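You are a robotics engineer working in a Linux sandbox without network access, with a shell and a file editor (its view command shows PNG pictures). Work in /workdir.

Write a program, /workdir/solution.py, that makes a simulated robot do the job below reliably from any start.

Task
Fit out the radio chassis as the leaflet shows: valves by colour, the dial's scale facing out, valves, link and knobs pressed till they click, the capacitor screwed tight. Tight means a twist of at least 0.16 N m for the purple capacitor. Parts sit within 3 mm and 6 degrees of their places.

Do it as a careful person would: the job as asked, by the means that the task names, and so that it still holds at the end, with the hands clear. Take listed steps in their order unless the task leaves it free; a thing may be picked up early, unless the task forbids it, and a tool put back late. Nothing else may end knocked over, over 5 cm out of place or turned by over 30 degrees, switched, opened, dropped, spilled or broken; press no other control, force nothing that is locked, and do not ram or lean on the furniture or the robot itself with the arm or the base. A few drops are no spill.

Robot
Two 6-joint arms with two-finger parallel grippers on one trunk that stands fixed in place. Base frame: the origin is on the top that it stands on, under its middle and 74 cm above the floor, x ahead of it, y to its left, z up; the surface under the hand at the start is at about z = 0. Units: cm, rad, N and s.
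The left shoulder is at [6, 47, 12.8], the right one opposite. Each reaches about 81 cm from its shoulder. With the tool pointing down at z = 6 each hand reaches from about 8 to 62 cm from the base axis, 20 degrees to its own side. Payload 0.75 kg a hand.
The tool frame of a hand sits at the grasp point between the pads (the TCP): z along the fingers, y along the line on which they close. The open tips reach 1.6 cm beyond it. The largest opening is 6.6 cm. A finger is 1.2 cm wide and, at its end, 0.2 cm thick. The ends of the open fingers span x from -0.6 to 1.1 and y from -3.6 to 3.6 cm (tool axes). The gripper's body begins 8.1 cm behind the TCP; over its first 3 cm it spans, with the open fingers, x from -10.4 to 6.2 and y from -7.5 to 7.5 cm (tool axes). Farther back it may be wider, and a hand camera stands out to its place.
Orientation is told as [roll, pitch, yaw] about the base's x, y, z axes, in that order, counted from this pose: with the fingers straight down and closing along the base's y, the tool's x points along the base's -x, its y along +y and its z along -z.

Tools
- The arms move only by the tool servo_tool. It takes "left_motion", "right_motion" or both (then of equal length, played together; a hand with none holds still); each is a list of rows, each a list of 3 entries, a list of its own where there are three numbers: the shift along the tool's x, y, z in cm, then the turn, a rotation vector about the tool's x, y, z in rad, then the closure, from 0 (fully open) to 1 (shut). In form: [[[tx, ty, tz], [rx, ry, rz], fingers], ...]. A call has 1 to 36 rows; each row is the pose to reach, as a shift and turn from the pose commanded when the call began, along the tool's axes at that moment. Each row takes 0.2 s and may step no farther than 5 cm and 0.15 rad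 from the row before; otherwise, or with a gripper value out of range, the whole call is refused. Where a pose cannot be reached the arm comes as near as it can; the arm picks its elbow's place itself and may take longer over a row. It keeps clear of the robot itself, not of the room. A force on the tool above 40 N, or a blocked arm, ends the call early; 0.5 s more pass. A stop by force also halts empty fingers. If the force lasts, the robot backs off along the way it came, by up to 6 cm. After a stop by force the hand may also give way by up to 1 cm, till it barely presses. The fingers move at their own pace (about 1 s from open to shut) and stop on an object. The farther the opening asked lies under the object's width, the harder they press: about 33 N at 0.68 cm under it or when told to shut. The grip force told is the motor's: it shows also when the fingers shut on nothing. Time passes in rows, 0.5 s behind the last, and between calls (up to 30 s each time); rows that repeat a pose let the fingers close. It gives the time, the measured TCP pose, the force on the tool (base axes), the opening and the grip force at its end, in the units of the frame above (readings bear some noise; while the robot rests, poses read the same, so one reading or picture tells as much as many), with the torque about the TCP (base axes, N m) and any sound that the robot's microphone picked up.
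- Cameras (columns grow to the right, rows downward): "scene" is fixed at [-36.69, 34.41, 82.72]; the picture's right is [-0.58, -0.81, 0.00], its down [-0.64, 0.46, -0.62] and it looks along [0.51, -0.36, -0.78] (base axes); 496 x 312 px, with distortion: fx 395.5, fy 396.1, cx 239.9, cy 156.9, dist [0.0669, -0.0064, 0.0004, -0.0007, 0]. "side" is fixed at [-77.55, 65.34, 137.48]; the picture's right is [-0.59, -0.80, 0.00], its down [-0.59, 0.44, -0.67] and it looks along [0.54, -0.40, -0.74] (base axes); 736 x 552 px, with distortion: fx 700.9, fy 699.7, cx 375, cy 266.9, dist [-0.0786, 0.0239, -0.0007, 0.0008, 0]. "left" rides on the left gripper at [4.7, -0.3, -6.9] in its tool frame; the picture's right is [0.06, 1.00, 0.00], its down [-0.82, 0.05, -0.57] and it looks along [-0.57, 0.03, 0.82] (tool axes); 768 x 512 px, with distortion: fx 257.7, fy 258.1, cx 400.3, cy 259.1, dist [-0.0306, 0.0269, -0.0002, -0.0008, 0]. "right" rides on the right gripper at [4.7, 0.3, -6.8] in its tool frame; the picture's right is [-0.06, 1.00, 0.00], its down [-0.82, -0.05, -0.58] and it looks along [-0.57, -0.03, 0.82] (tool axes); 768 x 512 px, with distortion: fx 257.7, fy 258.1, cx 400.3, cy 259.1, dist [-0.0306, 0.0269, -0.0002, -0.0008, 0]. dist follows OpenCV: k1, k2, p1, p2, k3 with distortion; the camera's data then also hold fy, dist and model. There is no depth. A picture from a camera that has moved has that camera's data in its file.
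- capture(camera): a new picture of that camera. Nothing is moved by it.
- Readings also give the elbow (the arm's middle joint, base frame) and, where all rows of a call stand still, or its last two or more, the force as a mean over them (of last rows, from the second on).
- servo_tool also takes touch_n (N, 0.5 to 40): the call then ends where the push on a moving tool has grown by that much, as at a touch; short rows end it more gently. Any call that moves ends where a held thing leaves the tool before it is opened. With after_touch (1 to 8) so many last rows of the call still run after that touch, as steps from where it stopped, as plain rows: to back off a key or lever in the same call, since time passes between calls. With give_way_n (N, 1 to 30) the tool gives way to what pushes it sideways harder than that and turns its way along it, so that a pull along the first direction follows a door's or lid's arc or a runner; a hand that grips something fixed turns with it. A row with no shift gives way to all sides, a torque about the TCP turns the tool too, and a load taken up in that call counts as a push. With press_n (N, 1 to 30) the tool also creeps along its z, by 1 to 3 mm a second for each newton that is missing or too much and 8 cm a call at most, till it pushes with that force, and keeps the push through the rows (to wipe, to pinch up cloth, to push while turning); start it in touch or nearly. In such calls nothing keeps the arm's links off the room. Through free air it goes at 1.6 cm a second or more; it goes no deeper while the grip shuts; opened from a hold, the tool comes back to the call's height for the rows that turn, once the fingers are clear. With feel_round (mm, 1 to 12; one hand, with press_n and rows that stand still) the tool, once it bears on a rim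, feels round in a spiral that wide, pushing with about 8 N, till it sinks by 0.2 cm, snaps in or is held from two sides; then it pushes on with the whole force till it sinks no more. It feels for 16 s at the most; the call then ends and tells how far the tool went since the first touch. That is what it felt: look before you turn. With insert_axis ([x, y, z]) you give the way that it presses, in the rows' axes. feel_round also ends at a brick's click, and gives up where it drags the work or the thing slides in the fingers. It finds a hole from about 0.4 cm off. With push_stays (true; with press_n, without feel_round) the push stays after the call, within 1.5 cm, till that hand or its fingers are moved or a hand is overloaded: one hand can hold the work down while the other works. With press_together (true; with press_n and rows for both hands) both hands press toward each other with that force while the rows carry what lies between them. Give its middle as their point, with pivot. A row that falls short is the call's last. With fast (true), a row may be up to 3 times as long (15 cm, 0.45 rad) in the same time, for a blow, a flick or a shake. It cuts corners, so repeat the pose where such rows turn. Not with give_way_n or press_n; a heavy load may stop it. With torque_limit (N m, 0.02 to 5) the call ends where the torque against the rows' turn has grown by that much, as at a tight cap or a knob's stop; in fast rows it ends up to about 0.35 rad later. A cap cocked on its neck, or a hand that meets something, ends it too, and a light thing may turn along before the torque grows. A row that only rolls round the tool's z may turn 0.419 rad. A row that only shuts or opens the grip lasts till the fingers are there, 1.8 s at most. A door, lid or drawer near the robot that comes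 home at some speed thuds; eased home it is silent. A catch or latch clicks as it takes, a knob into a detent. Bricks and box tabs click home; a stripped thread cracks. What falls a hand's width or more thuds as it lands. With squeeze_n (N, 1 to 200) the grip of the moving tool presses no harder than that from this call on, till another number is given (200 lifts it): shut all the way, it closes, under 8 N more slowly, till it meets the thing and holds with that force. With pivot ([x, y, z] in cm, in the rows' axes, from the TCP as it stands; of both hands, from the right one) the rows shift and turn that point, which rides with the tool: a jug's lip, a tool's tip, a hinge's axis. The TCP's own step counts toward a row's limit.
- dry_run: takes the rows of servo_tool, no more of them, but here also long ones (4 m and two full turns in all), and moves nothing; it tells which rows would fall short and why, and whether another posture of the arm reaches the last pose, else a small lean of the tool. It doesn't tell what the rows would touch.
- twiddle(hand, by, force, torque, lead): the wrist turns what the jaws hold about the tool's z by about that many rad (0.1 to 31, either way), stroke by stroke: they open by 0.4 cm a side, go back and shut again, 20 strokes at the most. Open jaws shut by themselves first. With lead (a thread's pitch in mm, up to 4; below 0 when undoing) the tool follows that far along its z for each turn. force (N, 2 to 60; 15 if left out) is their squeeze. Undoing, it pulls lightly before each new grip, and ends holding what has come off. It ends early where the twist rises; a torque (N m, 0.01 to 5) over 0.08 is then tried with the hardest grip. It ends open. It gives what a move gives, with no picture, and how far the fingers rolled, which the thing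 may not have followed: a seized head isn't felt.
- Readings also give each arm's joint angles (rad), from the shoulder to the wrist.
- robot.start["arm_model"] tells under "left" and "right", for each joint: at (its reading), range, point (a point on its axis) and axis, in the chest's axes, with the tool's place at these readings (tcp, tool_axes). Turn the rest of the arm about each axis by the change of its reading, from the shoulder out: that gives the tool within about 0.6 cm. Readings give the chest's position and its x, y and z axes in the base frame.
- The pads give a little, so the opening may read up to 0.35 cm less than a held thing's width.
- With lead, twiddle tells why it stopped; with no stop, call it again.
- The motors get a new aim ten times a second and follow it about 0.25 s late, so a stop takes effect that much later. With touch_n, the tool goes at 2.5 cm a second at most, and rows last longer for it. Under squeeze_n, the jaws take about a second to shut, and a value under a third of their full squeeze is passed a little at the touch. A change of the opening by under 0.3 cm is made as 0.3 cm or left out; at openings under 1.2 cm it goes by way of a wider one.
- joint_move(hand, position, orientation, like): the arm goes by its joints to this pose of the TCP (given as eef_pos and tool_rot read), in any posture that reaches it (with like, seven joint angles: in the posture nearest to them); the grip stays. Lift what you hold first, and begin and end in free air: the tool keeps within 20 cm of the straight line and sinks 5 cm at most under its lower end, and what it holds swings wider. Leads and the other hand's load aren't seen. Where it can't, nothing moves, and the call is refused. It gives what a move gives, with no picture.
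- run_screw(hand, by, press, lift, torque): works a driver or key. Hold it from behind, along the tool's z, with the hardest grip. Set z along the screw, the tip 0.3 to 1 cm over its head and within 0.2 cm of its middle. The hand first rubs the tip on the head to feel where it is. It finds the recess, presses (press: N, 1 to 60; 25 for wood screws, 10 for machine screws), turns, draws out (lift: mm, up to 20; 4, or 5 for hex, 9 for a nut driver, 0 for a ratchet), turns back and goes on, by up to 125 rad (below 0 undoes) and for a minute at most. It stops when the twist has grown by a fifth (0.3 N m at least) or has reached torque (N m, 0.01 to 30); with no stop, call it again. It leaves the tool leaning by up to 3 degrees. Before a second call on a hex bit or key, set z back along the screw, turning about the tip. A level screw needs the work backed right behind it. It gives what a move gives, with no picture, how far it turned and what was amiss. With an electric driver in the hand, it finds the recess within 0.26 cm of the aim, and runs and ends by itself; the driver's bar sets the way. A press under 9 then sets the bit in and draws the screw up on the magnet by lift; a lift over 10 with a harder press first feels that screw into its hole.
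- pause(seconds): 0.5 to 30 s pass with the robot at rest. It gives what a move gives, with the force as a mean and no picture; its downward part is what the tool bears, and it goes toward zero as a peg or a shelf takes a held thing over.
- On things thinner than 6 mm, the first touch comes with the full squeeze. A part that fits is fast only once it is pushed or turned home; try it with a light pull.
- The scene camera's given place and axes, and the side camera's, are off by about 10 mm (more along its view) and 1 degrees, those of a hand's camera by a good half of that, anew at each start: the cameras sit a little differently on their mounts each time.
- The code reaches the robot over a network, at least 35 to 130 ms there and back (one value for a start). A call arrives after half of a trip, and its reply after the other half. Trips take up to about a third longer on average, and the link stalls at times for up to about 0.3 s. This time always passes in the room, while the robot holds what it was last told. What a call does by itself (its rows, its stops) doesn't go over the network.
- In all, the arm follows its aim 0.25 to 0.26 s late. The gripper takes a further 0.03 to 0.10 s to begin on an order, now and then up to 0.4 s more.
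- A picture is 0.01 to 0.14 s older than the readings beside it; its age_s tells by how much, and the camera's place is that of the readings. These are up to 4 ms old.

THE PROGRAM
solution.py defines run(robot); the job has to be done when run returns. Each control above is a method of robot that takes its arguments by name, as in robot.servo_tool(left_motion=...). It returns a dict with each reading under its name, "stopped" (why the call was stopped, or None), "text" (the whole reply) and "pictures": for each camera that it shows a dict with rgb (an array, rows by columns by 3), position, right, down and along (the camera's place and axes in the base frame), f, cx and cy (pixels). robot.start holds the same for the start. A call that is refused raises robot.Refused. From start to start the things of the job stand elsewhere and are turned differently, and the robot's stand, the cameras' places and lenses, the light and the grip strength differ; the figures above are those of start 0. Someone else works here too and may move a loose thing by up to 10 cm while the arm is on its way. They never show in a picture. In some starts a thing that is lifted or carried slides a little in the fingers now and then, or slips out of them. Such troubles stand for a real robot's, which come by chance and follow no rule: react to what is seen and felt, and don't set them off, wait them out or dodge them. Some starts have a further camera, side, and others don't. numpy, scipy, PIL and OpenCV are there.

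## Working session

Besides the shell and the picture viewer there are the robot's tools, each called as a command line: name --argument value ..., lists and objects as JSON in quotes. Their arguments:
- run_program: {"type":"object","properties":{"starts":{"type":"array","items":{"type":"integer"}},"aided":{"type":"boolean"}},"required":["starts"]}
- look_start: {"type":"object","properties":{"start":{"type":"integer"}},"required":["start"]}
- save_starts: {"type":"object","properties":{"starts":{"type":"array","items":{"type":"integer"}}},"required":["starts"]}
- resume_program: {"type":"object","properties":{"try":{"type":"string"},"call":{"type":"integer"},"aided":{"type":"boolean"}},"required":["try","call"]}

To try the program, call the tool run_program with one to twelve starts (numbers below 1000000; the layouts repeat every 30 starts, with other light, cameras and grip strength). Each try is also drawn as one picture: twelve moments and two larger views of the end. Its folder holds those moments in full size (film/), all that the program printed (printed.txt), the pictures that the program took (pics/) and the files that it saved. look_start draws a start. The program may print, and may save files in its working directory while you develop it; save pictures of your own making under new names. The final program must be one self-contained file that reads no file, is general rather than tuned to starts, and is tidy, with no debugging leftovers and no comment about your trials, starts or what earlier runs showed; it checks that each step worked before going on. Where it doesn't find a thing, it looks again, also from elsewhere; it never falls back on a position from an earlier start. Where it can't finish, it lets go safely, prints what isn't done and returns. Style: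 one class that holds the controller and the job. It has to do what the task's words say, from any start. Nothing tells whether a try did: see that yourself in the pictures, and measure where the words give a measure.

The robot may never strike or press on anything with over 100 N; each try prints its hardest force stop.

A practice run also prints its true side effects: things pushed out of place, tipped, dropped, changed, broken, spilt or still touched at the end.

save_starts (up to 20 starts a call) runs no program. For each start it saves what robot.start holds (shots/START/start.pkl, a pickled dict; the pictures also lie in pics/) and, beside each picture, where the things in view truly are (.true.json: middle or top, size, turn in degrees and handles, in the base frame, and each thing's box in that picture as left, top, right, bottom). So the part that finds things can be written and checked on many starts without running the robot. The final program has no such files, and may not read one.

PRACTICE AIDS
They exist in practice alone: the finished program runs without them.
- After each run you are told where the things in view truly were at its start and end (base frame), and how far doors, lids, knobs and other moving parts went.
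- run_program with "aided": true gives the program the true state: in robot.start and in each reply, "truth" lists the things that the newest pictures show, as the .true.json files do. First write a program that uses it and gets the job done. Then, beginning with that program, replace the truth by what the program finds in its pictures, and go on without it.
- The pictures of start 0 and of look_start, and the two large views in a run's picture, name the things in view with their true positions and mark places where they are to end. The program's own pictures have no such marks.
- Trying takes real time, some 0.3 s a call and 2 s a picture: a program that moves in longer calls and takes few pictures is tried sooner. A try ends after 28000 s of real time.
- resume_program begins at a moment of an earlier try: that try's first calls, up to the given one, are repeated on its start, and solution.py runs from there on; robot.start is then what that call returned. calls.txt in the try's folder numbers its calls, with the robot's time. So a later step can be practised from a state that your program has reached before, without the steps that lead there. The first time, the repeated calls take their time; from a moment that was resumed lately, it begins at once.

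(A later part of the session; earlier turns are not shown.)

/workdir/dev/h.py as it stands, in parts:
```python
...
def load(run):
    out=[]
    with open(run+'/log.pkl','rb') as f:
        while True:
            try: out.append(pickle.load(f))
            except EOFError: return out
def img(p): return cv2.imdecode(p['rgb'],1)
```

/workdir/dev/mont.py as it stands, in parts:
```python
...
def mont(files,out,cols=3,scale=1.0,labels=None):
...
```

run_program --starts '[0,1,2]'

```text
start 0: the program ran to its end; ended at 134 s after 107 calls; force stops 0; side effects: none; picture: runs/005_start0/film.png
truly, at the start (base frame, cm): copper valve shield middle [3.0, 23.7, 3.3], turned -117.0 degrees; square coil can middle [31.8, -20.0, 2.9], turned -96.0 degrees; square coil can middle [24.5, -24.5, 2.9], turned -68.0 degrees; tuning dial plate middle [16.6, -32.8, 3.4], turned -101.0 degrees; red radio valve middle [22.4, 27.7, 4.8], turned -94.0 degrees; yellow radio valve middle [29.0, 33.4, 5.4], turned -94.0 degrees; green radio valve middle [22.9, 33.8, 4.5], turned -94.0 degrees; blue radio valve middle [28.2, 21.1, 5.2], turned -94.0 degrees; white radio valve middle [28.6, 27.2, 5.8], turned -94.0 degrees; voltage link middle [22.0, 21.5, 2.5], turned -94.0 degrees; purple capacitor middle [34.2, -30.1, 3.0], turned -115.0 degrees; radio knob middle [8.7, -22.3, 1.0], turned -96.0 degrees; radio knob middle [16.9, -20.2, 1.0], turned -98.0 degrees; radio knob middle [5.0, -30.0, 1.0], turned -110.0 degrees; radio chassis middle [19.0, 0.0, 4.6], turned -90.0 degrees; radio leaflet middle [49.4, 0.7, 13.3], turned -77.0 degrees
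truly, at the end (base frame, cm): copper valve shield middle [3.0, 23.7, 3.3], turned -117.0 degrees; square coil can middle [31.8, -20.0, 2.9], turned -96.0 degrees; square coil can middle [24.5, -24.5, 2.9], turned -68.0 degrees; tuning dial plate middle [16.6, -32.8, 3.4], turned -101.0 degrees; red radio valve middle [22.4, 27.7, 4.8], turned -94.0 degrees; yellow radio valve middle [29.0, 33.4, 5.4], turned -94.0 degrees; green radio valve middle [22.9, 33.8, 4.5], turned -94.0 degrees; blue radio valve middle [28.2, 21.1, 5.2], turned -94.0 degrees; white radio valve middle [28.6, 27.2, 5.8], turned -94.0 degrees; voltage link middle [22.0, 21.5, 2.5], turned -94.0 degrees; purple capacitor middle [34.2, -30.1, 3.0], turned -115.0 degrees; radio knob middle [8.7, -22.3, 1.0], turned -96.0 degrees; radio knob middle [16.9, -20.2, 1.0], turned -98.0 degrees; radio knob middle [5.0, -30.0, 1.0], turned -110.0 degrees; dial block middle [16.6, -32.8, 1.0], turned -101.0 degrees; valve block middle [25.5, 27.5, 1.0], turned -94.0 degrees
-0.66 [-0.17 -0.73  0.19] []
right [ 23.7 -14.3  20.3] -0.18 [ 0.09  0.54 -0.39] []
right [19.6  2.8 21. ] 0.83 [-0.14 -0.15  0.53] []
right [15.4 -8.8 19.7] -0.35 [ 0.23  0.11 -0.51] []
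right [20.3 -1.3 22.7] 0.03 [-0.3  -0.31  0.55] []
right [ 16.3 -16.9  21.5] 0.23 [ 0.25  0.24 -0.26] []
right [16.7  3.7 22.8] 1.08 [-0.14 -3.64  0.01] []
right [17.5  5.8 21.2] 0.18 [-0.98 -5.55  1.59] []
right [ 16.9 -11.9  22.4] 1.39 [-0.05  0.1  -0.56] []
right [23.1 -5.8 20.7] -0.38 [-0.13 -0.46  0.39] []
right [ 22.4 -18.8  21.3] -0.76 [ 0.22  0.57 -0.37] []
right [22.5  4.2 22.6] -0.27 [-0.08 -2.62  0.62] []
right [21.2  1.  19.2] -1.48 [ 0.15  0.   -1.52] []
right [ 16.  -11.7  19. ] 0.18 [-0.1   0.1   0.36] []
right [ 22.8 -11.7  22.5] -0.47 [-0.25 -0.43  0.39] []
right [24.  -0.8 18.1] -0.34 [ 0.08 -0.03  0.04] []
right [21.3  2.4 19. ] -0.24 [ 0.1   0.08 -0.01] []
right [ 20.3 -17.5  21.8] -0.11 [ 0.17  0.35 -0.39] []
right [16.   0.3 18.3] -0.56 [-0.17 -0.56  0.3 ] []
right [ 23.7 -15.7  22.3] 0.21 [ 0.1   0.37 -0.48] []
right [21.2 -8.  16.6] -0.03 [-0.32 -0.35  0.57] []
right [ 19.6 -16.   18.4] 0.22 [ 0.12  0.44 -0.43] []
right [23.7 -5.2 18.4] 1.04 [-0.08 -0.5   0.4 ] []
left [16.7  5.  17.9] 0.27 [ 0.21  0.07 -0.28] []
left [20.6 13.4 20.2] -0.57 [-0.17 -0.39 -0.39] []
left [16.8 21.7 22.1] -0.11 [0.15 0.14 0.25] []
left [18.4  8.1 16.1] -0.02 [0.03 0.5  0.16] []
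left [21.7  6.4 17.7] 0.32 [ 0.06 -0.05 -0.02] []
left [24.   1.3 22.8] 0.32 [ 0.08 -0.25 -0.  ] []
left [18.3 15.3 16.2] -0.04 [ 0.04 -0.17 -0.2 ] []
left [16.1  0.2 20.5] -0.34 [-0.18  0.17  0.33] []
left [22.8 14.5 20.8] -0.17 [ 0.08 -0.13 -0.46] []
left [15.7 21.  20.3] 0.82 [ 0.07 -0.    0.16] []
left [15.3 -0.8 21.4] 0.06 [-0.14  0.1   0.17] []
left [16.4  8.3 17.2] 0.65 [-0.08 -0.03 -0.49] []
left [15.4 -1.1 17.5] 0.03 [0.27 0.11 0.62] []
left [23.6 16.3 21.4] 1.04 [-0.02 -0.15 -0.29] []
left [16.1  4.1 16.7] 0.08 [0.05 0.21 0.23] []
left [17.6 -3.3 21.9] 0.45 [-0.13  0.   -0.02] []
left [18.9 13.2 17.3] -0.09 [-0.1  -0.37 -0.31] []
left [16.9  5.6 19.7] 1.15 [0.07 0.33 0.33] []
left [22.4 -4.3 16.7] 0.37 [-0.06 -0.13  0.07] []
left [16.2  4.8 18.7] 1.12 [ 0.06 -0.06 -0.66] []
left [23.3 11.4 16.9] -0.31 [-0.11  0.26  0.47] []
left [20.7 11.3 16.3] 0.92 [ 0.32 -0.18  0.33] []
left [21.  13.4 17.3] -0.38 [-0.09 -0.15 -0.61] []
left [20.8 20.5 18.8] 0.77 [-0.18  0.07  0.1 ] []
left [17.5  9.4 20.5] -0.0 [0.22 0.31 0.14] []
left [23.7  6.8 22.7] -1.33 [-0.15 -0.22  0.04] []
98.18561148643494

start 1: the program ran to its end; ended at 136 s after 107 calls; force stops 0; side effects: none; picture: runs/005_start1/film.png
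truly, at the start (base frame, cm): copper valve shield middle [9.2, 20.4, 3.3], turned -109.0 degrees; square coil can middle [27.2, -22.3, 2.9], turned -89.0 degrees; square coil can middle [26.9, -29.5, 2.9], turned -66.0 degrees; tuning dial plate middle [17.9, -30.7, 3.4], turned -99.0 degrees; red radio valve middle [18.8, 36.2, 4.8], turned -108.0 degrees; yellow radio valve middle [26.6, 40.2, 5.4], turned -108.0 degrees; green radio valve middle [20.7, 42.1, 4.5], turned -108.0 degrees; blue radio valve middle [22.8, 28.4, 5.2], turned -108.0 degrees; white radio valve middle [24.7, 34.3, 5.8], turned -108.0 degrees; voltage link middle [16.9, 30.3, 2.5], turned -108.0 degrees; purple capacitor middle [34.1, -35.6, 3.0], turned -63.0 degrees; radio knob middle [9.0, -20.9, 1.0], turned -86.0 degrees; radio knob middle [10.5, -26.6, 1.0], turned -128.0 degrees; radio knob middle [1.1, -33.6, 1.0], turned -63.0 degrees; radio leaflet middle [45.2, -8.5, 13.3], turned -85.0 degrees; radio chassis middle [19.0, 0.0, 4.6], turned -90.0 degrees
truly, at the end (base frame, cm): copper valve shield middle [9.2, 20.4, 3.3], turned -109.0 degrees; square coil can middle [27.2, -22.3, 2.9], turned -89.0 degrees; square coil can middle [26.9, -29.5, 2.9], turned -66.0 degrees; tuning dial plate middle [17.9, -30.7, 3.4], turned -99.0 degrees; red radio valve middle [18.8, 36.2, 4.8], turned -108.0 degrees; yellow radio valve middle [26.6, 40.2, 5.4], turned -108.0 degrees; green radio valve middle [20.7, 42.1, 4.5], turned -108.0 degrees; blue radio valve middle [22.8, 28.4, 5.2], turned -108.0 degrees; white radio valve middle [24.7, 34.3, 5.8], turned -108.0 degrees; voltage link middle [16.9, 30.3, 2.5], turned -108.0 degrees; purple capacitor middle [34.1, -35.6, 3.0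], turned -63.0 degrees; radio knob middle [9.0, -20.9, 1.0], turned -86.0 degrees; radio knob middle [10.5, -26.6, 1.0], turned -128.0 degrees; radio knob middle [1.1, -33.6, 1.0], turned -63.0 degrees; valve block middle [21.7, 35.2, 1.0], turned -108.0 degrees; dial block middle [17.9, -30.7, 1.0], turned -99.0 degrees
3 22. ] -0.66 [-0.15 -0.62  0.21] []
right [ 23.7 -14.3  20.3] -0.18 [ 0.04  0.42 -0.45] []
right [19.6  2.8 21. ] 0.83 [-0.11 -0.18  0.51] []
right [15.4 -8.8 19.7] -0.35 [ 0.2   0.12 -0.4 ] []
right [20.3 -1.3 22.7] 0.03 [-0.42 -0.27  0.62] []
right [ 16.3 -16.9  21.5] 0.23 [ 0.15  0.2  -0.41] []
right [16.7  3.7 22.8] 1.08 [ 0.02 -3.65  0.08] []
right [17.5  5.8 21.2] 0.18 [-0.89 -5.57  1.46] []
right [ 16.9 -11.9  22.4] 1.39 [-0.01  0.24 -0.6 ] []
right [23.1 -5.8 20.7] -0.38 [-0.24 -0.36  0.44] []
right [ 22.4 -18.8  21.3] -0.76 [ 0.25  0.42 -0.31] []
right [22.5  4.2 22.6] -0.27 [-0.   -2.75  0.31] []
right [21.2  1.  19.2] -1.48 [ 0.16  0.06 -1.17] []
right [ 16.  -11.7  19. ] 0.18 [-0.11  0.13  0.27] []
right [ 22.8 -11.7  22.5] -0.47 [-0.27 -0.35  0.42] []
right [24.  -0.8 18.1] -0.34 [ 0.01 -0.15 -0.03] []
right [21.3  2.4 19. ] -0.24 [0.24 0.23 0.05] []
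right [ 20.3 -17.5  21.8] -0.11 [ 0.13  0.31 -0.31] []
right [16.   0.3 18.3] -0.56 [-0.14 -0.5   0.36] []
right [ 23.7 -15.7  22.3] 0.21 [ 0.09  0.37 -0.37] []
right [21.2 -8.  16.6] -0.03 [-0.16 -0.29  0.43] []
right [ 19.6 -16.   18.4] 0.22 [ 0.26  0.41 -0.43] []
right [23.7 -5.2 18.4] 1.04 [-0.27 -0.55  0.49] []
left [16.7  5.  17.9] 0.27 [ 0.17  0.27 -0.18] []
left [20.6 13.4 20.2] -0.57 [-0.16 -0.43 -0.41] []
left [16.8 21.7 22.1] -0.11 [0.02 0.02 0.19] []
left [18.4  8.1 16.1] -0.02 [0.23 0.53 0.14] []
left [21.7  6.4 17.7] 0.32 [-0.11 -0.07  0.06] []
left [24.   1.3 22.8] 0.32 [ 0.01 -0.2   0.04] []
left [18.3 15.3 16.2] -0.04 [ 0.14 -0.19 -0.27] []
left [16.1  0.2 20.5] -0.34 [-0.22  0.36  0.37] []
left [22.8 14.5 20.8] -0.17 [ 0.03 -0.33 -0.53] []
left [15.7 21.  20.3] 0.82 [0.09 0.05 0.13] []
left [15.3 -0.8 21.4] 0.06 [0.01 0.05 0.24] []
left [16.4  8.3 17.2] 0.65 [-0.14 -0.21 -0.51] []
left [15.4 -1.1 17.5] 0.03 [0.33 0.32 0.56] []
left [23.6 16.3 21.4] 1.04 [ 0.   -0.24 -0.33] []
left [16.1  4.1 16.7] 0.08 [0.08 0.24 0.25] []
left [17.6 -3.3 21.9] 0.45 [-0.26 -0.06  0.06] []
left [18.9 13.2 17.3] -0.09 [-0.13 -0.35 -0.31] []
left [16.9  5.6 19.7] 1.15 [0.17 0.47 0.35] []
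left [22.4 -4.3 16.7] 0.37 [-0.04 -0.26  0.1 ] []
left [16.2  4.8 18.7] 1.12 [ 0.17 -0.06 -0.6 ] []
left [23.3 11.4 16.9] -0.31 [-0.24  0.23  0.44] []
left [20.7 11.3 16.3] 0.92 [ 0.28 -0.12  0.34] []
left [21.  13.4 17.3] -0.38 [-0.14 -0.15 -0.77] []
left [20.8 20.5 18.8] 0.77 [-0.06  0.05  0.18] []
left [17.5  9.4 20.5] -0.0 [0.1  0.41 0.11] []
left [23.7  6.8 22.7] -1.33 [-0.15 -0.26  0.03] []
100.06883406639099

start 2: the program ran to its end; ended at 128 s after 107 calls; force stops 0; side effects: none; picture: runs/005_start2/film.png
truly, at the start (base frame, cm): copper valve shield middle [10.2, 20.5, 3.3], turned -109.0 degrees; square coil can middle [29.6, -20.3, 2.9], turned -70.0 degrees; square coil can middle [25.7, -28.1, 2.9], turned -83.0 degrees; tuning dial plate middle [19.1, -27.0, 3.4], turned -90.0 degrees; red radio valve middle [21.4, 33.3, 4.8], turned -98.0 degrees; yellow radio valve middle [28.5, 38.5, 5.4], turned -98.0 degrees; green radio valve middle [22.4, 39.4, 4.5], turned -98.0 degrees; blue radio valve middle [26.7, 26.2, 5.2], turned -98.0 degrees; white radio valve middle [27.6, 32.4, 5.8], turned -98.0 degrees; voltage link middle [20.5, 27.2, 2.5], turned -98.0 degrees; purple capacitor middle [24.1, -37.5, 3.0], turned -94.0 degrees; radio knob middle [2.2, -23.8, 1.0], turned -113.0 degrees; radio knob middle [11.2, -30.0, 1.0], turned -55.0 degrees; radio knob middle [11.7, -23.9, 1.0], turned -94.0 degrees; radio leaflet middle [48.9, -5.8, 13.3], turned -104.0 degrees; radio chassis middle [19.0, 0.0, 4.6], turned -90.0 degrees
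truly, at the end (base frame, cm): copper valve shield middle [10.2, 20.5, 3.3], turned -109.0 degrees; square coil can middle [29.6, -20.3, 2.9], turned -70.0 degrees; square coil can middle [25.7, -28.1, 2.9], turned -83.0 degrees; tuning dial plate middle [19.1, -27.0, 3.4], turned -90.0 degrees; red radio valve middle [21.4, 33.3, 4.8], turned -98.0 degrees; yellow radio valve middle [28.5, 38.5, 5.4], turned -98.0 degrees; green radio valve middle [22.4, 39.4, 4.5], turned -98.0 degrees; blue radio valve middle [26.7, 26.2, 5.2], turned -98.0 degrees; white radio valve middle [27.6, 32.4, 5.8], turned -98.0 degrees; voltage link middle [20.5, 27.2, 2.5], turned -98.0 degrees; purple capacitor middle [24.1, -37.5, 3.0], turned -94.0 degrees; radio knob middle [2.2, -23.8, 1.0], turned -113.0 degrees; radio knob middle [11.2, -30.0, 1.0], turned -55.0 degrees; radio knob middle [11.7, -23.9, 1.0], turned -94.0 degrees; valve block middle [24.5, 32.8, 1.0], turned -98.0 degrees; dial block middle [19.1, -27.0, 1.0], turned -90.0 degrees
 -0.66 [-0.2  -0.47  0.2 ] []
right [ 23.7 -14.3  20.3] -0.18 [ 0.07  0.41 -0.27] []
right [19.6  2.8 21. ] 0.83 [-0.03 -0.27  0.63] []
right [15.4 -8.8 19.7] -0.35 [-0.05  0.27 -0.55] []
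right [20.3 -1.3 22.7] 0.03 [-0.29 -0.34  0.34] []
right [ 16.3 -16.9  21.5] 0.23 [ 0.24  0.13 -0.02] []
right [16.7  3.7 22.8] 1.08 [ 0.03 -3.57 -0.04] []
right [17.5  5.8 21.2] 0.18 [-0.78 -5.43  1.57] []
right [ 16.9 -11.9  22.4] 1.39 [-0.28  0.13 -0.41] []
right [23.1 -5.8 20.7] -0.38 [-0.02 -0.53  0.37] []
right [ 22.4 -18.8  21.3] -0.76 [ 0.13  0.66 -0.27] []
right [22.5  4.2 22.6] -0.27 [ 0.17 -2.87  0.41] []
right [21.2  1.  19.2] -1.48 [ 0.21  0.25 -1.4 ] []
right [ 16.  -11.7  19. ] 0.18 [0.11 0.05 0.35] []
right [ 22.8 -11.7  22.5] -0.47 [-0.34 -0.57  0.41] []
right [24.  -0.8 18.1] -0.34 [ 0.19 -0.26 -0.2 ] []
right [21.3  2.4 19. ] -0.24 [0.3  0.38 0.09] []
right [ 20.3 -17.5  21.8] -0.11 [-0.16  0.02 -0.31] []
right [16.   0.3 18.3] -0.56 [-0.28 -0.1   0.1 ] []
right [ 23.7 -15.7  22.3] 0.21 [ 0.39  0.45 -0.44] []
right [21.2 -8.  16.6] -0.03 [-0.35 -0.24  0.53] []
right [ 19.6 -16.   18.4] 0.22 [ 0.28  0.18 -0.48] []
right [23.7 -5.2 18.4] 1.04 [-0.52 -0.41  0.44] []
left [16.7  5.  17.9] 0.27 [0.24 0.4  0.08] []
left [20.6 13.4 20.2] -0.57 [-0.4  -0.41 -0.47] []
left [16.8 21.7 22.1] -0.11 [0.18 0.2  0.23] []
left [18.4  8.1 16.1] -0.02 [ 0.01 -0.08  0.03] []
left [21.7  6.4 17.7] 0.32 [ 0.11  0.18 -0.39] []
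left [24.   1.3 22.8] 0.32 [-0.04 -0.01  0.61] []
left [18.3 15.3 16.2] -0.04 [ 0.13  0.01 -0.03] []
left [16.1  0.2 20.5] -0.34 [-0.43  0.17 -0.03] []
left [22.8 14.5 20.8] -0.17 [ 0.17 -0.3  -0.24] []
left [15.7 21.  20.3] 0.82 [-0.02 -0.07  0.09] []
left [15.3 -0.8 21.4] 0.06 [-0.14  0.12  0.13] []
left [16.4  8.3 17.2] 0.65 [ 0.05 -0.08 -0.4 ] []
left [15.4 -1.1 17.5] 0.03 [0.43 0.12 0.61] []
left [23.6 16.3 21.4] 1.04 [-0.1  -0.29 -0.46] []
left [16.1  4.1 16.7] 0.08 [-0.04  0.22  0.45] []
left [17.6 -3.3 21.9] 0.45 [ 0.09 -0.01 -0.11] []
left [18.9 13.2 17.3] -0.09 [-0.42 -0.31 -0.26] []
left [16.9  5.6 19.7] 1.15 [0.3  0.38 0.26] []
left [22.4 -4.3 16.7] 0.37 [ 0.04 -0.2  -0.16] []
left [16.2  4.8 18.7] 1.12 [ 0.19 -0.07 -0.27] []
left [23.3 11.4 16.9] -0.31 [-0.31  0.17  0.25] []
left [20.7 11.3 16.3] 0.92 [ 0.05 -0.06  0.33] []
left [21.  13.4 17.3] -0.38 [ 0.19 -0.04 -0.54] []
left [20.8 20.5 18.8] 0.77 [-0.18  0.07  0.15] []
left [17.5  9.4 20.5] -0.0 [ 0.26  0.28 -0.06] []
left [23.7  6.8 22.7] -1.33 [-0.26 -0.3   0.09] []
96.0247414112091
```

```bash
cd /workdir; ls runs; tail -n 60 runs/*start1/printed.txt | cut -c1-250 | tail -32
```

```text
003_start3
004_start0
005_start0
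005_start1
005_start2
right [16.   0.3 18.3] -0.56 [-0.14 -0.5   0.36] []
right [ 23.7 -15.7  22.3] 0.21 [ 0.09  0.37 -0.37] []
right [21.2 -8.  16.6] -0.03 [-0.16 -0.29  0.43] []
right [ 19.6 -16.   18.4] 0.22 [ 0.26  0.41 -0.43] []
right [23.7 -5.2 18.4] 1.04 [-0.27 -0.55  0.49] []
left [16.7  5.  17.9] 0.27 [ 0.17  0.27 -0.18] []
left [20.6 13.4 20.2] -0.57 [-0.16 -0.43 -0.41] []
left [16.8 21.7 22.1] -0.11 [0.02 0.02 0.19] []
left [18.4  8.1 16.1] -0.02 [0.23 0.53 0.14] []
left [21.7  6.4 17.7] 0.32 [-0.11 -0.07  0.06] []
left [24.   1.3 22.8] 0.32 [ 0.01 -0.2   0.04] []
left [18.3 15.3 16.2] -0.04 [ 0.14 -0.19 -0.27] []
left [16.1  0.2 20.5] -0.34 [-0.22  0.36  0.37] []
left [22.8 14.5 20.8] -0.17 [ 0.03 -0.33 -0.53] []
left [15.7 21.  20.3] 0.82 [0.09 0.05 0.13] []
left [15.3 -0.8 21.4] 0.06 [0.01 0.05 0.24] []
left [16.4  8.3 17.2] 0.65 [-0.14 -0.21 -0.51] []
left [15.4 -1.1 17.5] 0.03 [0.33 0.32 0.56] []
left [23.6 16.3 21.4] 1.04 [ 0.   -0.24 -0.33] []
left [16.1  4.1 16.7] 0.08 [0.08 0.24 0.25] []
left [17.6 -3.3 21.9] 0.45 [-0.26 -0.06  0.06] []
left [18.9 13.2 17.3] -0.09 [-0.13 -0.35 -0.31] []
left [16.9  5.6 19.7] 1.15 [0.17 0.47 0.35] []
left [22.4 -4.3 16.7] 0.37 [-0.04 -0.26  0.1 ] []
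left [16.2  4.8 18.7] 1.12 [ 0.17 -0.06 -0.6 ] []
left [23.3 11.4 16.9] -0.31 [-0.24  0.23  0.44] []
left [20.7 11.3 16.3] 0.92 [ 0.28 -0.12  0.34] []
left [21.  13.4 17.3] -0.38 [-0.14 -0.15 -0.77] []
left [20.8 20.5 18.8] 0.77 [-0.06  0.05  0.18] []
left [17.5  9.4 20.5] -0.0 [0.1  0.41 0.11] []
left [23.7  6.8 22.7] -1.33 [-0.15 -0.26  0.03] []
100.06883406639099
```

```bash
cd /workdir; cat > dev/cam.py <<'E'
import numpy as np, cv2
from scipy.spatial.transform import Rotation as Rot
class Cam:
    def __init__(s,p):
        s.R=np.array([p['right'],p['down'],p['along']],float).T
        u,_,vt=np.linalg.svd(s.R); s.R=u@vt
        s.p=np.array(p['position'],float); s.f=np.array([p['f'],p.get('fy',p['f'])]); s.c=np.array([p['cx'],p['cy']]); s.d=np.array(p.get('dist',[0]*5),float)
    def copy(s):
        import copy; return copy.deepcopy(s)
    def proj(s,X):
        Y=(np.asarray(X,float)-s.p)@s.R
        x=Y[...,0]/Y[...,2]; y=Y[...,1]/Y[...,2]; r2=x*x+y*y
        k1,k2,p1,p2,k3=s.d; g=1+r2*(k1+r2*(k2+r2*k3))
        return np.stack([x*g+2*p1*x*y+p2*(r2+2*x*x),y*g+p1*(r2+2*y*y)+2*p2*x*y],-1)*s.f+s.c
    def ray(s,uv):
        uv=np.asarray(uv,float); K=np.array([[s.f[0],0,s.c[0]],[0,s.f[1],s.c[1]],[0,0,1]])
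        n=cv2.undistortPointsIter(uv.reshape(-1,1,2),K,s.d,None,None,(3,30,1e-9)).reshape(uv.shape)
        return np.concatenate([n,np.ones(n.shape[:-1]+(1,))],-1)@s.R.T
    def at_z(s,uv,z):
        r=s.ray(uv); return s.p+r*((z-s.p[2])/r[...,2:3])
E
python3 - <<'E'
import sys; sys.path.insert(0,'dev')
from h import *; from cam import *; from mont import mont
L=load('runs/005_start0')
caps=[e for e in L if e['call']=='capture']
def crop(X,k=4,n=5,half=3.2):
    out=[]
    sc=[]
    for e in caps:
        (c,p),=e['pictures'].items(); C=Cam(p); Y=(np.array(X)-C.p)@C.R; u=C.proj(X)
        if Y[2]>0 and 60<u[0]<700 and 50<u[1]<230: sc.append((np.linalg.norm(Y),u,p))
    sc.sort(key=lambda t:t[0])
    for d,u,p in sc[:n]:
        im=img(p); w=int(half*258/d*1.2)
        M=np.array([[-190/w,0,190+u[0]*190/w],[0,-190/w,190+u[1]*190/w]])
        o=cv2.warpAffine(im,M,(380,380),flags=cv2.INTER_CUBIC)
        out.append((255*(o/255)**0.75).astype(np.uint8))
    while len(out)<n: out.append(np.zeros((380,380,3),np.uint8))
    return out
mont(crop([19,0,5])+crop([25,9,6],half=5)+crop([25,-3,5],half=5)+crop([12.5,-1,5],half=5),'v/a.png',5)
E
```

```text
(no output)
```

View /workdir/v/a.png

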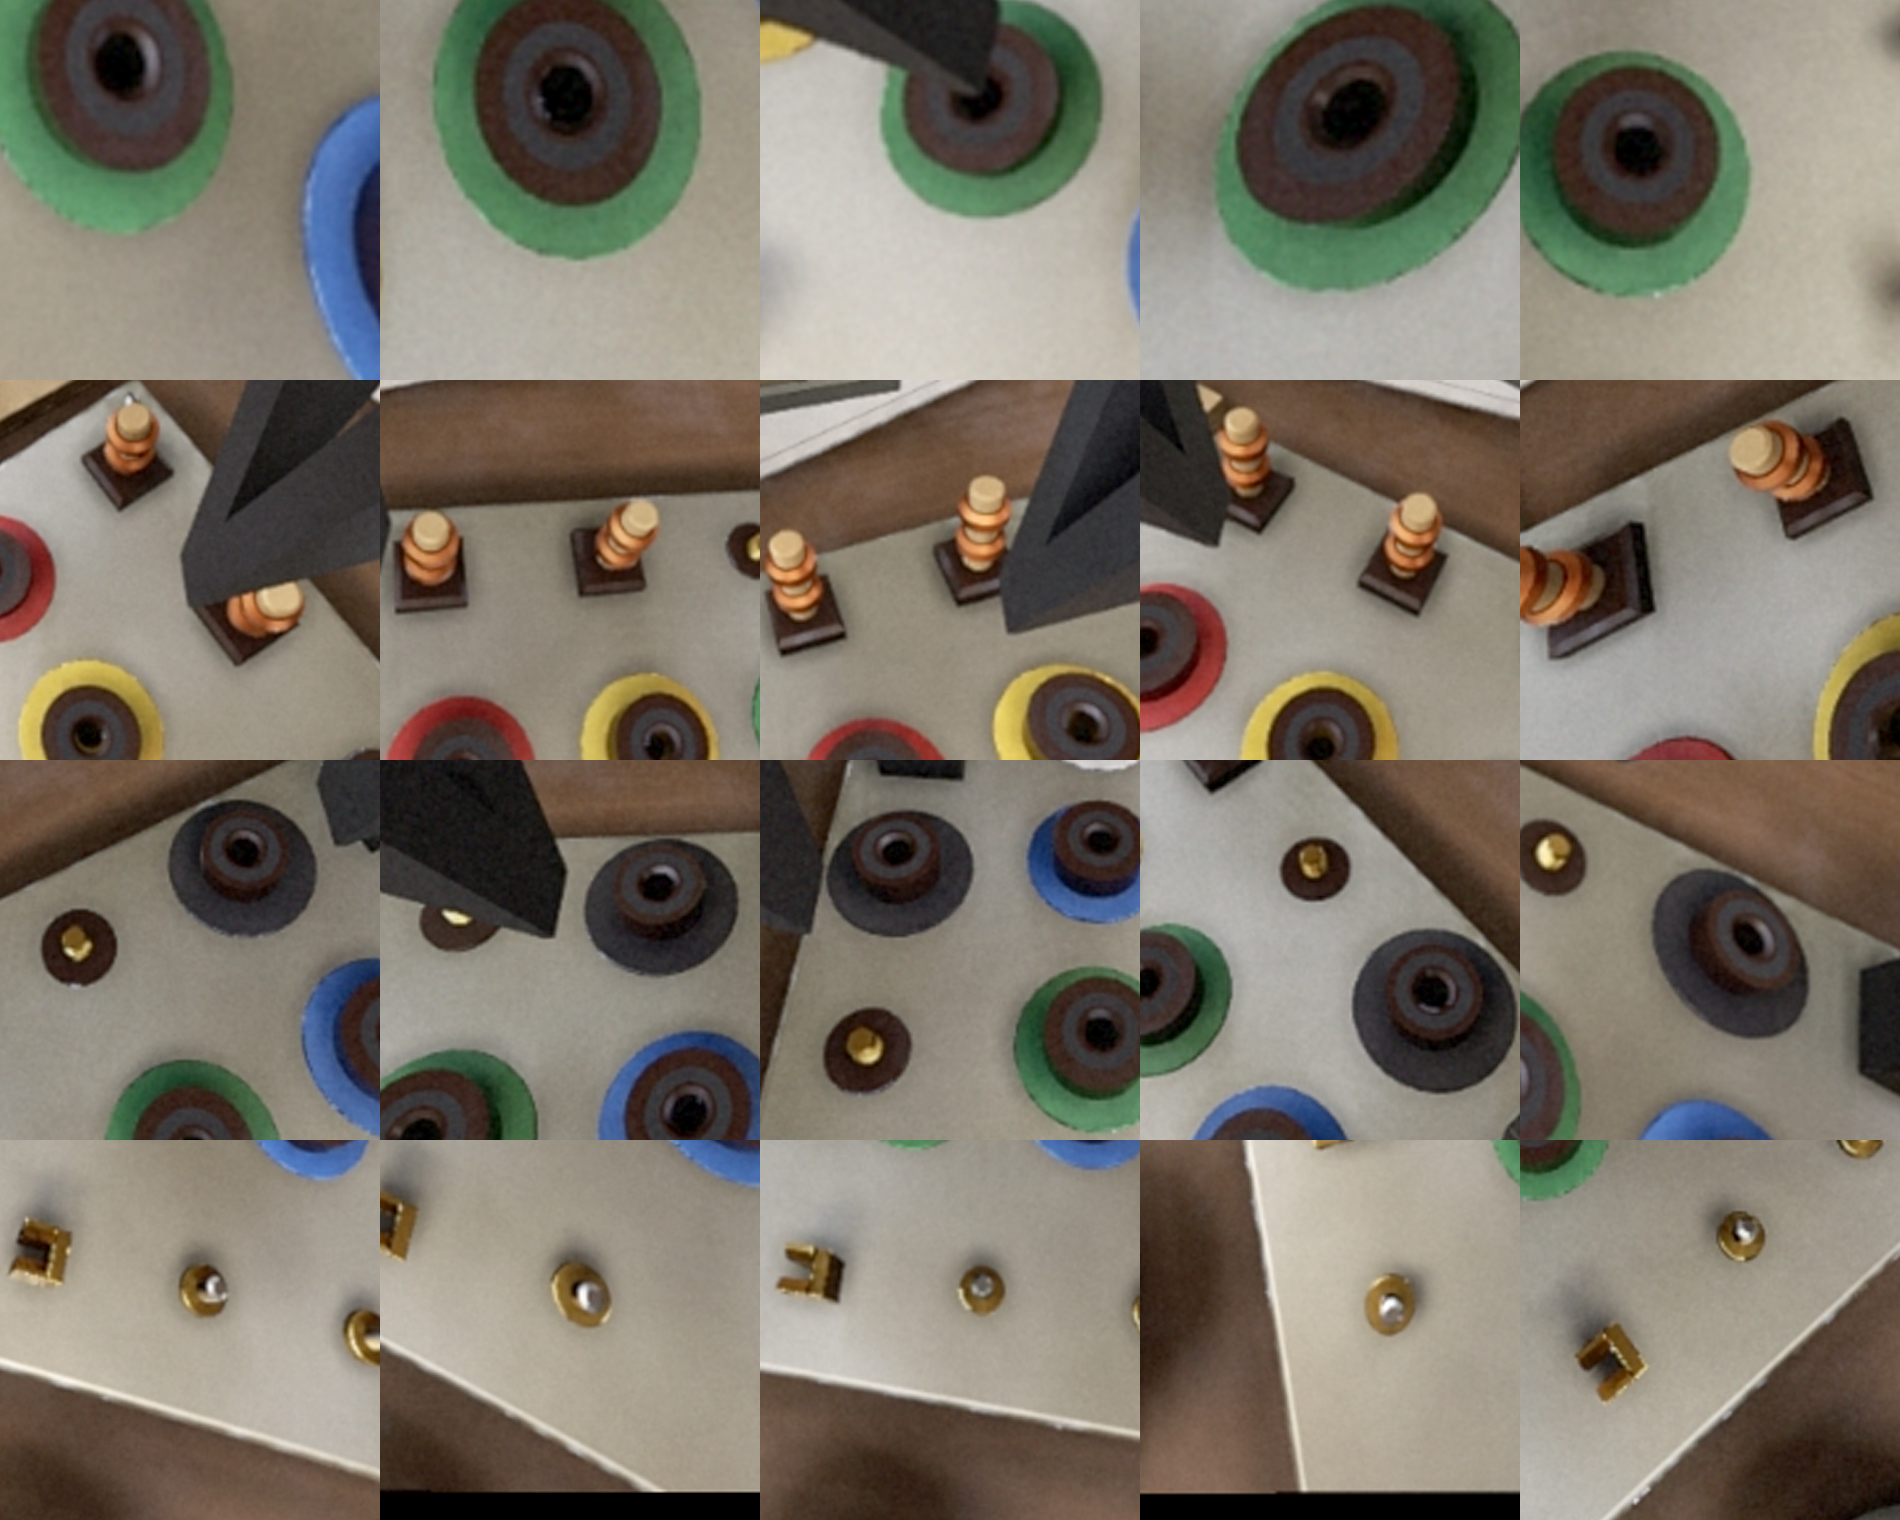

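```bash
cd /workdir; cat > dev/vis.py <<'E'
import numpy as np, cv2
from scipy.spatial.transform import Rotation as Rot
def T(R=np.eye(3),p=(0,0,0)):
    M=np.eye(4); M[:3,:3]=R; M[:3,3]=p; return M
def inv(M): return T(M[:3,:3].T,-M[:3,:3].T@M[:3,3])
def ap(M,X): return np.asarray(X,float)@M[:3,:3].T+M[:3,3]
def ex(v): return T(Rot.from_rotvec(v[3:6]).as_matrix(),v[:3])
def lg(M): return np.r_[M[:3,3],Rot.from_matrix(M[:3,:3]).as_rotvec()]
class Pic:
    def __init__(s,p):
        rgb=p['rgb']
        if rgb.ndim<3: rgb=cv2.imdecode(rgb,1)[...,::-1]
        s.f=np.array([p['f'],p.get('fy',p['f'])]); s.c=np.array([p['cx'],p['cy']])
        K=np.array([[s.f[0],0,s.c[0]],[0,s.f[1],s.c[1]],[0,0,1]])
        h,w=rgb.shape[:2]; s.w,s.h=w,h
        mx,my=cv2.initUndistortRectifyMap(K,np.array(p['dist'],float),None,K,(w,h),cv2.CV_32FC1)
        s.ok=(mx>2)&(mx<w-3)&(my>2)&(my<h-3)
        s.rgb=cv2.remap(np.ascontiguousarray(rgb),mx,my,cv2.INTER_CUBIC)
        s.im=cv2.GaussianBlur(s.rgb.astype(np.float32),(0,0),0.7)
        u,_,vt=np.linalg.svd(np.array([p['right'],p['down'],p['along']],float).T)
        s.told=T(u@vt,p['position']); s.T=s.told.copy()
    def proj(s,X,M=None):
        M=s.T if M is None else M
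        Y=(np.asarray(X,float)-M[:3,3])@M[:3,:3]
        return Y[...,:2]/np.maximum(Y[...,2:],0.5)*s.f+s.c
    def ray(s,uv):
        n=(np.asarray(uv,float)-s.c)/s.f
        return np.concatenate([n,np.ones(n.shape[:-1]+(1,))],-1)@s.T[:3,:3].T
    def at_z(s,uv,z):
        r=s.ray(uv); return s.T[:3,3]+r*((z-s.T[2,3])/r[...,2:3])
    def sample(s,uv,im=None):
        uv=np.asarray(uv,np.float32); im=s.im if im is None else im
        sh=uv.shape[:-1]; q=uv.reshape(-1,2); n=len(q); pad=-n%1024
        q=np.concatenate([q,np.zeros((pad,2),np.float32)]).reshape(-1,1024,2)
        o=cv2.remap(im,q,None,cv2.INTER_LINEAR)
        return o.reshape(-1,*im.shape[2:])[:n].reshape(*sh,*im.shape[2:])
    def inside(s,uv):
        return s.sample(uv,s.ok.astype(np.uint8))>0
def circle(c,r,n=40):
    a=np.arange(n)*2*np.pi/n; e=np.c_[np.cos(a),np.sin(a),0*a]
    return np.array(c)+r*e,np.c_[-e[:,1],e[:,0],0*a]
def seg(a,b,n):
    a,b=np.array(a,float),np.array(b,float); t=(np.arange(n)+.5)/n
    return a+t[:,None]*(b-a),np.tile((b-a)/np.linalg.norm(b-a),(n,1))
def search(pic,X,D,C,L,M=None):
    """inside lies to the left of D (seen from the camera with z up)"""
    u=pic.proj(X,M); t=pic.proj(X+0.01*D,M)-u; t/=np.linalg.norm(t,axis=1,keepdims=True)+1e-12
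    n=np.c_[t[:,1],-t[:,0]]
    s=np.arange(-L-2,L+2.01,0.5)
    g=u[:,None]+s[None,:,None]*n[:,None]
    v=(pic.sample(g)+pic.sample(g+t[:,None])+pic.sample(g-t[:,None]))/3
    lv=np.log(v+8)
    step=lv[:,8:]-lv[:,:-8]
    Cn=np.linalg.norm(C,axis=1,keepdims=True)
    grad=np.einsum('nsc,nc->ns',v[:,5:-3]-v[:,3:-5],C/Cn)
    miss=np.linalg.norm(step-C[:,None],axis=2)/Cn
    sc=grad*(miss<0.8)
    k=sc.argmax(1); i=np.arange(len(k)); kk=np.clip(k,1,sc.shape[1]-2)
    a,b,c=grad[i,kk-1],grad[i,kk],grad[i,kk+1]
    off=s[4:-4][kk]+0.5*np.clip(0.5*(a-c)/np.minimum(a-2*b+c,-1e-6),-1,1)
    ok=(sc[i,k]>3)&(k==kk)&(b>=a)&(b>=c)&pic.inside(g[:,0])&pic.inside(g[:,-1])
    return u+off[:,None]*n,n,ok,step[i,kk]
E
cat > dev/ba0.py <<'E'
import sys; sys.path.insert(0,'/workdir/dev')
from h import *; from vis import *; from mont import mont
from scipy.optimize import least_squares
L=load('runs/005_start0'); caps=[e for e in L if e['call']=='capture']
import json
p=json.load(open('runs/004_start0/pics/009_right.json')); p['rgb']=cv2.imread('runs/004_start0/pics/009_right.png')[...,::-1]
P=Pic(p)
lab={'fl':(1038,1226),'fr':(1563,1160),'red':(1128,1045),'yel':(1223,1037),'grn':(1313,1028),'blu':(1401,1021),'wht':(1487,1013),'blk':(1384,936),'stud':(1307,941),'s1':(1359,1127),'s2':(1439,1119),'s3':(1518,1111),'back':(1345,901),'left':(1098,970),'right':(1528,975)}
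K=np.array([[P.f[0],0,P.c[0]],[0,P.f[1],P.c[1]],[0,0,1]])
uv={k:cv2.undistortPoints(np.array([[[767.5-(x-960)/1.25,511.5-(y-640)/1.25]]]),K,np.array(p['dist'],float),P=K)[0,0] for k,(x,y) in lab.items()}
def res(v):
    P.T=P.told@ex(v[:6]); g={k:P.at_z(u,v[6]) for k,u in uv.items()}
    r=[*(g['fl'][:2]-[9.5,16]),*(g['fr'][:2]-[9.5,-16]),g['back'][0]-28.5,g['left'][1]-16,g['right'][1]+16,g['red'][0]-g['wht'][0],g['s1'][0]-g['s3'][0],g['red'][1]+g['wht'][1]-2*g['grn'][1],v[6]-4.5]
    return np.r_[r,v[:6]*0.01]
s=least_squares(res,np.r_[np.zeros(6),4.5]); print(s.x.round(3),s.fun.round(2))
res(s.x)
for k,u in uv.items(): print(k,P.at_z(u,4.5).round(2))
xs=np.arange(32,6,-0.03); ys=np.arange(18,-18,-0.03)
G=np.stack([*np.meshgrid(xs,ys,indexing='ij'),np.full((len(xs),len(ys)),4.5)],-1)
cv2.imwrite('v/a.png',P.sample(P.proj(G))[...,::-1])
E
python3 dev/ba0.py
```

```text
[ 4.36e-01  7.40e-02 -6.11e-01  4.50e-02 -1.00e-03  3.00e-02  4.50e+00] [-0.09 -0.06 -0.22  0.01  0.31 -0.14  0.18 -0.05  0.01  0.21 -0.    0.
  0.   -0.01  0.   -0.    0.  ]
fl [ 9.41 15.94  4.5 ]
fr [  9.28 -15.99   4.5 ]
red [19.14 12.99  4.5 ]
yel [19.1   6.55  4.5 ]
grn [19.2   0.23  4.5 ]
blu [19.16 -6.05  4.5 ]
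wht [ 19.19 -12.32   4.5 ]
blk [25.66 -5.22  4.5 ]
stud [25.73  0.66  4.5 ]
s1 [12.49 -2.76  4.5 ]
s2 [12.49 -8.11  4.5 ]
s3 [ 12.48 -13.51   4.5 ]
back [28.81 -2.32  4.5 ]
left [24.72 15.86  4.5 ]
right [ 21.72 -15.82   4.5 ][ WARN:0@0.455] global loadsave.cpp:1063 imwrite_ Unsupported depth image for selected encoder is fallbacked to CV_8U.
```

```bash
cd /workdir; cat >> dev/ba0.py <<'E'
def col(X): return np.log(np.median(P.sample(P.proj(X)),0)+8)
for k in ['red','yel','grn','blu','wht','blk']:
    c=P.at_z(uv[k],4.5); print(k,(col(circle(c,2.1)[0])-col(circle(c,2.8)[0])).round(2), (col(circle(c+[0,0,1.1],1.3)[0])-col(circle(c,2.8)[0])).round(2))
c=P.at_z(uv['stud'],4.5); print((col(circle(c,.8)[0])-col(circle(c,1.6)[0])).round(2))
c=P.at_z(uv['s2'],4.5); print((col(circle(c,.55)[0])-col(circle(c,1.2)[0])).round(2))
print((col(seg([10.2,-10,4.5],[10.2,10,4.5],20)[0])-col(seg([8.5,-10,4.5],[8.5,10,4.5],20)[0])).round(2))
E
python3 dev/ba0.py 2>/dev/null| tail -9; python3 -c "
import cv2;a=cv2.imread('/workdir/v/a.png');cv2.imwrite('/workdir/v/a.png',cv2.resize(a,None,fx=.8,fy=.8))"
```

```text
red [-0.33 -0.95 -0.87] [-0.8  -0.89 -0.8 ]
yel [ 0.01 -0.17 -1.02] [-1.08 -1.35 -1.44]
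grn [-0.82 -0.44 -0.73] [-1.08 -1.36 -1.38]
blu [-0.96 -0.51  0.15] [-1.2  -1.62 -1.61]
wht [0.49 0.53 0.67] [-1.04 -1.34 -1.3 ]
blk [-1.23 -1.26 -1.13] [-1.23 -1.5  -1.45]
[-1.22 -1.62 -1.81]
[-0.22 -0.38 -0.88]
[0.77 1.03 1.19]
```

View /workdir/v/a.png

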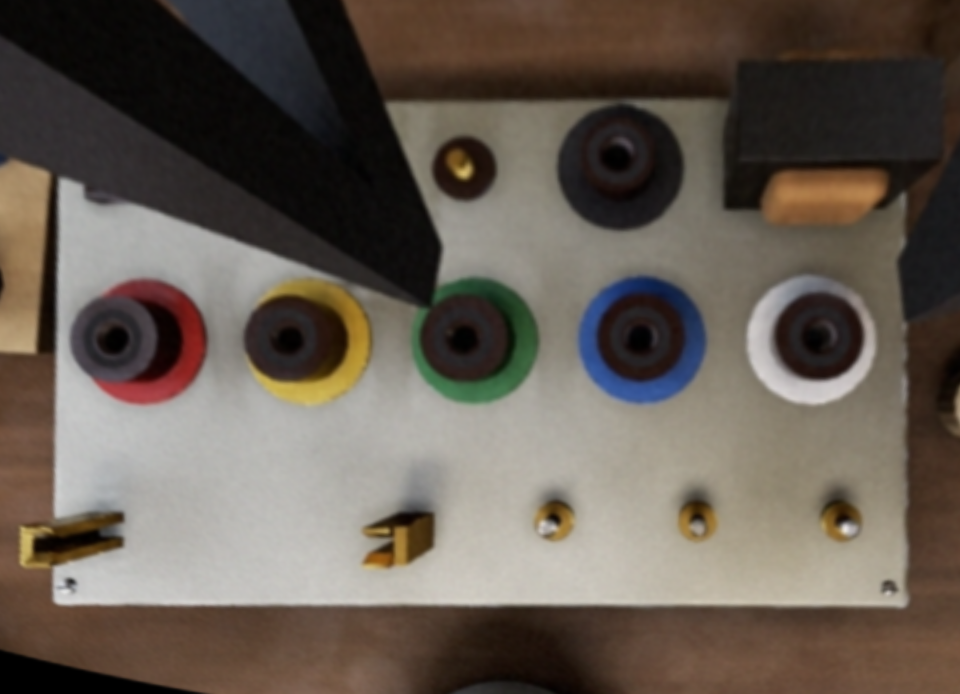

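```bash
cd /workdir; cat > dev/ba1.py <<'E'
import sys; sys.path.insert(0,'/workdir/dev')
from h import *; from vis import *; from mont import mont
from scipy.optimize import least_squares
from scipy.sparse import lil_matrix
Z=4.5
circ={'red':([19.2,12.6,Z,2.35],[-.33,-.95,-.87]),'yel':([19.2,6.3,Z,2.35],[0,-.17,-1.]),'grn':([19.2,0,Z,2.35],[-.82,-.44,-.73]),
'blu':([19.2,-6.3,Z,2.35],[-.96,-.51,.15]),'wht':([19.2,-12.6,Z,2.35],[.45,.48,.6]),'blk':([25.7,-5.4,Z,2.35],[-1.2,-1.2,-1.1]),
'stud':([25.7,.5,Z,1.2],[-1.2,-1.5,-1.7]),'s1':([12.5,-2.8,Z+.2,.7],[-.25,-.45,-1.]),'s2':([12.5,-8.2,Z+.2,.7],[-.25,-.45,-1.]),'s3':([12.5,-13.6,Z+.2,.7],[-.25,-.45,-1.])}
names=list(circ); g0=np.array([circ[n][0] for n in names]).ravel()
cor=[(9.5,-16),(28.5,-16),(28.5,16),(9.5,16)]
def model(g):
    X=[];D=[];C=[];I=[]
    for i,n in enumerate(names):
        v=g[4*i:4*i+4]; x,d=circle(v[:3],v[3],48 if v[3]>2 else 20); X.append(x);D.append(d);C.append(np.tile(circ[n][1],(len(x),1)));I+=[i]*len(x)
    for k in range(4):
        x,d=seg([*cor[k],Z],[*cor[(k+1)%4],Z],40); X.append(x);D.append(d);C.append(np.tile([.8,1.,1.2],(len(x),1)));I+=[20+k]*len(x)
    return np.vstack(X),np.vstack(D),np.vstack(C),np.array(I)
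def coarse(P,X,D,C):
    N=np.cross([0,0,1],D); Lg=np.log(P.im+8); best=[]
    a=np.radians(np.arange(-9,9.1,.75))
    for rz in np.radians([-6,-3,0,3,6]):
      for dz in (-1.2,0,1.2):
        Ms=[P.told@ex([0,0,dz,x,y,rz]) for x in a for y in a]
        ui=np.array([P.proj(X+.3*N,M) for M in Ms]); uo=np.array([P.proj(X-.35*N,M) for M in Ms])
        d=P.sample(ui,Lg)-P.sample(uo,Lg); miss=np.linalg.norm(d-C,axis=2)/np.linalg.norm(C,axis=1)
        sc=(np.clip(.7-miss,0,1)*P.inside(ui)*P.inside(uo)).sum(1); best.append((sc.max(),Ms[sc.argmax()]))
    return max(best,key=lambda t:t[0])
def refine(P,X,D,C,Ls):
    for L in Ls:
        q,n,ok,st=search(P,X,D,C,L); M0=P.T.copy()
        f=lambda v: np.r_[((P.proj(X[ok],M0@ex(v))-q[ok])*n[ok]).sum(1),lg(inv(P.told)@M0@ex(v))*[.3,.3,.3,5,5,5]]
        s=least_squares(f,np.zeros(6),loss='cauchy',f_scale=max(L/5,.4),x_scale=[1,1,1,.05,.05,.05]); P.T=M0@ex(s.x)
    r=s.fun[:-6]; idx=np.flatnonzero(ok)[abs(r)<1]
    return idx,q[idx],n[idx],np.sqrt(np.mean(r[abs(r)<1]**2)) if len(idx) else 9
if __name__=='__main__':
    X,D,C,I=model(g0); views=[]
    for run in ['005_start0','005_start1','005_start2']:
        for e in load('runs/'+run):
            if e['call']!='capture': continue
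            (c,p),=e['pictures'].items(); P=Pic(p); m=(I<7)&(np.arange(len(I))%3==0)
            sc,P.T=coarse(P,X[m],D[m],C[m]); idx,q,n,rms=refine(P,X,D,C,[10,6,4,3])
            views.append(dict(run=run,hand=c,e={k:v for k,v in e.items() if k!='pictures'},p=p,T=P.T,told=P.told,n=len(idx),rms=rms,sc=sc))
    pickle.dump(views,open('dev/views.pkl','wb'))
    print([(v['n'],round(v['rms'],2)) for v in views])
E
time python3 dev/ba1.py | sed 's/np.float64//g'
```

```text
[(154, (0.47)), (295, (0.42)), (211, (0.49)), (302, (0.46)), (216, (0.48)), (295, (0.44)), (308, (0.45)), (353, (0.44)), (282, (0.44)), (329, (0.44)), (327, (0.46)), (340, (0.51)), (346, (0.49)), (186, (0.51)), (348, (0.49)), (281, (0.46)), (274, (0.47)), (278, (0.49)), (274, (0.49)), (298, (0.49)), (234, (0.52)), (264, (0.49)), (317, (0.51)), (233, (0.47)), (193, (0.5)), (264, (0.5)), (211, (0.51)), (161, (0.52)), (220, (0.46)), (209, (0.5)), (214, (0.43)), (381, (0.44)), (172, (0.48)), (305, (0.47)), (266, (0.48)), (95, (0.44)), (292, (0.48)), (210, (0.43)), (259, (0.47)), (160, (0.43)), (204, (0.51)), (279, (0.45)), (182, (0.5)), (222, (0.49)), (278, (0.46)), (232, (0.48)), (212, (0.44)), (203, (0.41)), (134, (0.46)), (68, (0.36)), (248, (0.51)), (284, (0.41)), (140, (0.5)), (296, (0.44)), (191, (0.46)), (306, (0.45)), (232, (0.49)), (285, (0.49)), (306, (0.43)), (358, (0.47)), (271, (0.53)), (333, (0.44)), (312, (0.45)), (352, (0.51)), (347, (0.47)), (187, (0.51)), (356, (0.5)), (275, (0.47)), (228, (0.55)), (303, (0.47)), (285, (0.47)), (311, (0.5)), (269, (0.54)), (279, (0.45)), (319, (0.5)), (233, (0.47)), (173, (0.48)), (260, (0.49)), (180, (0.53)), (136, (0.41)), (155, (0.48)), (206, (0.5)), (180, (0.42)), (336, (0.47)), (128, (0.45)), (288, (0.44)), (201, (0.5)), (82, (0.39)), (277, (0.48)), (167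, (0.39)), (245, (0.46)), (108, (0.46)), (204, (0.48)), (254, (0.53)), (169, (0.53)), (174, (0.46)), (262, (0.51)), (201, (0.55)), (189, (0.47)), (161, (0.38)), (86, (0.44)), (35, (0.38)), (207, (0.52)), (286, (0.41)), (113, (0.41)), (263, (0.36)), (161, (0.49)), (279, (0.45)), (203, (0.53)), (270, (0.48)), (307, (0.44)), (356, (0.53)), (229, (0.43)), (302, (0.44)), (308, (0.45)), (314, (0.49)), (324, (0.45)), (157, (0.52)), (329, (0.43)), (258, (0.43)), (242, (0.55)), (259, (0.52)), (248, (0.43)), (299, (0.5)), (199, (0.53)), (265, (0.49)), (279, (0.49)), (210, (0.48)), (161, (0.51)), (238, (0.53)), (147, (0.52)), (136, (0.45)), (213, (0.48)), (209, (0.49)), (161, (0.47)), (328, (0.47)), (131, (0.51)), (247, (0.47)), (259, (0.47)), (104, (0.42)), (265, (0.46)), (166, (0.49)), (233, (0.47)), (133, (0.37)), (208, (0.49)), (297, (0.52)), (159, (0.56)), (192, (0.51)), (244, (0.51)), (194, (0.5)), (201, (0.46)), (176, (0.5)), (119, (0.47)), (63, (0.3)), (206, (0.52)), (256, (0.47))]
real	1m8.031s
user	1m8.572s
sys	0m0.329s
```

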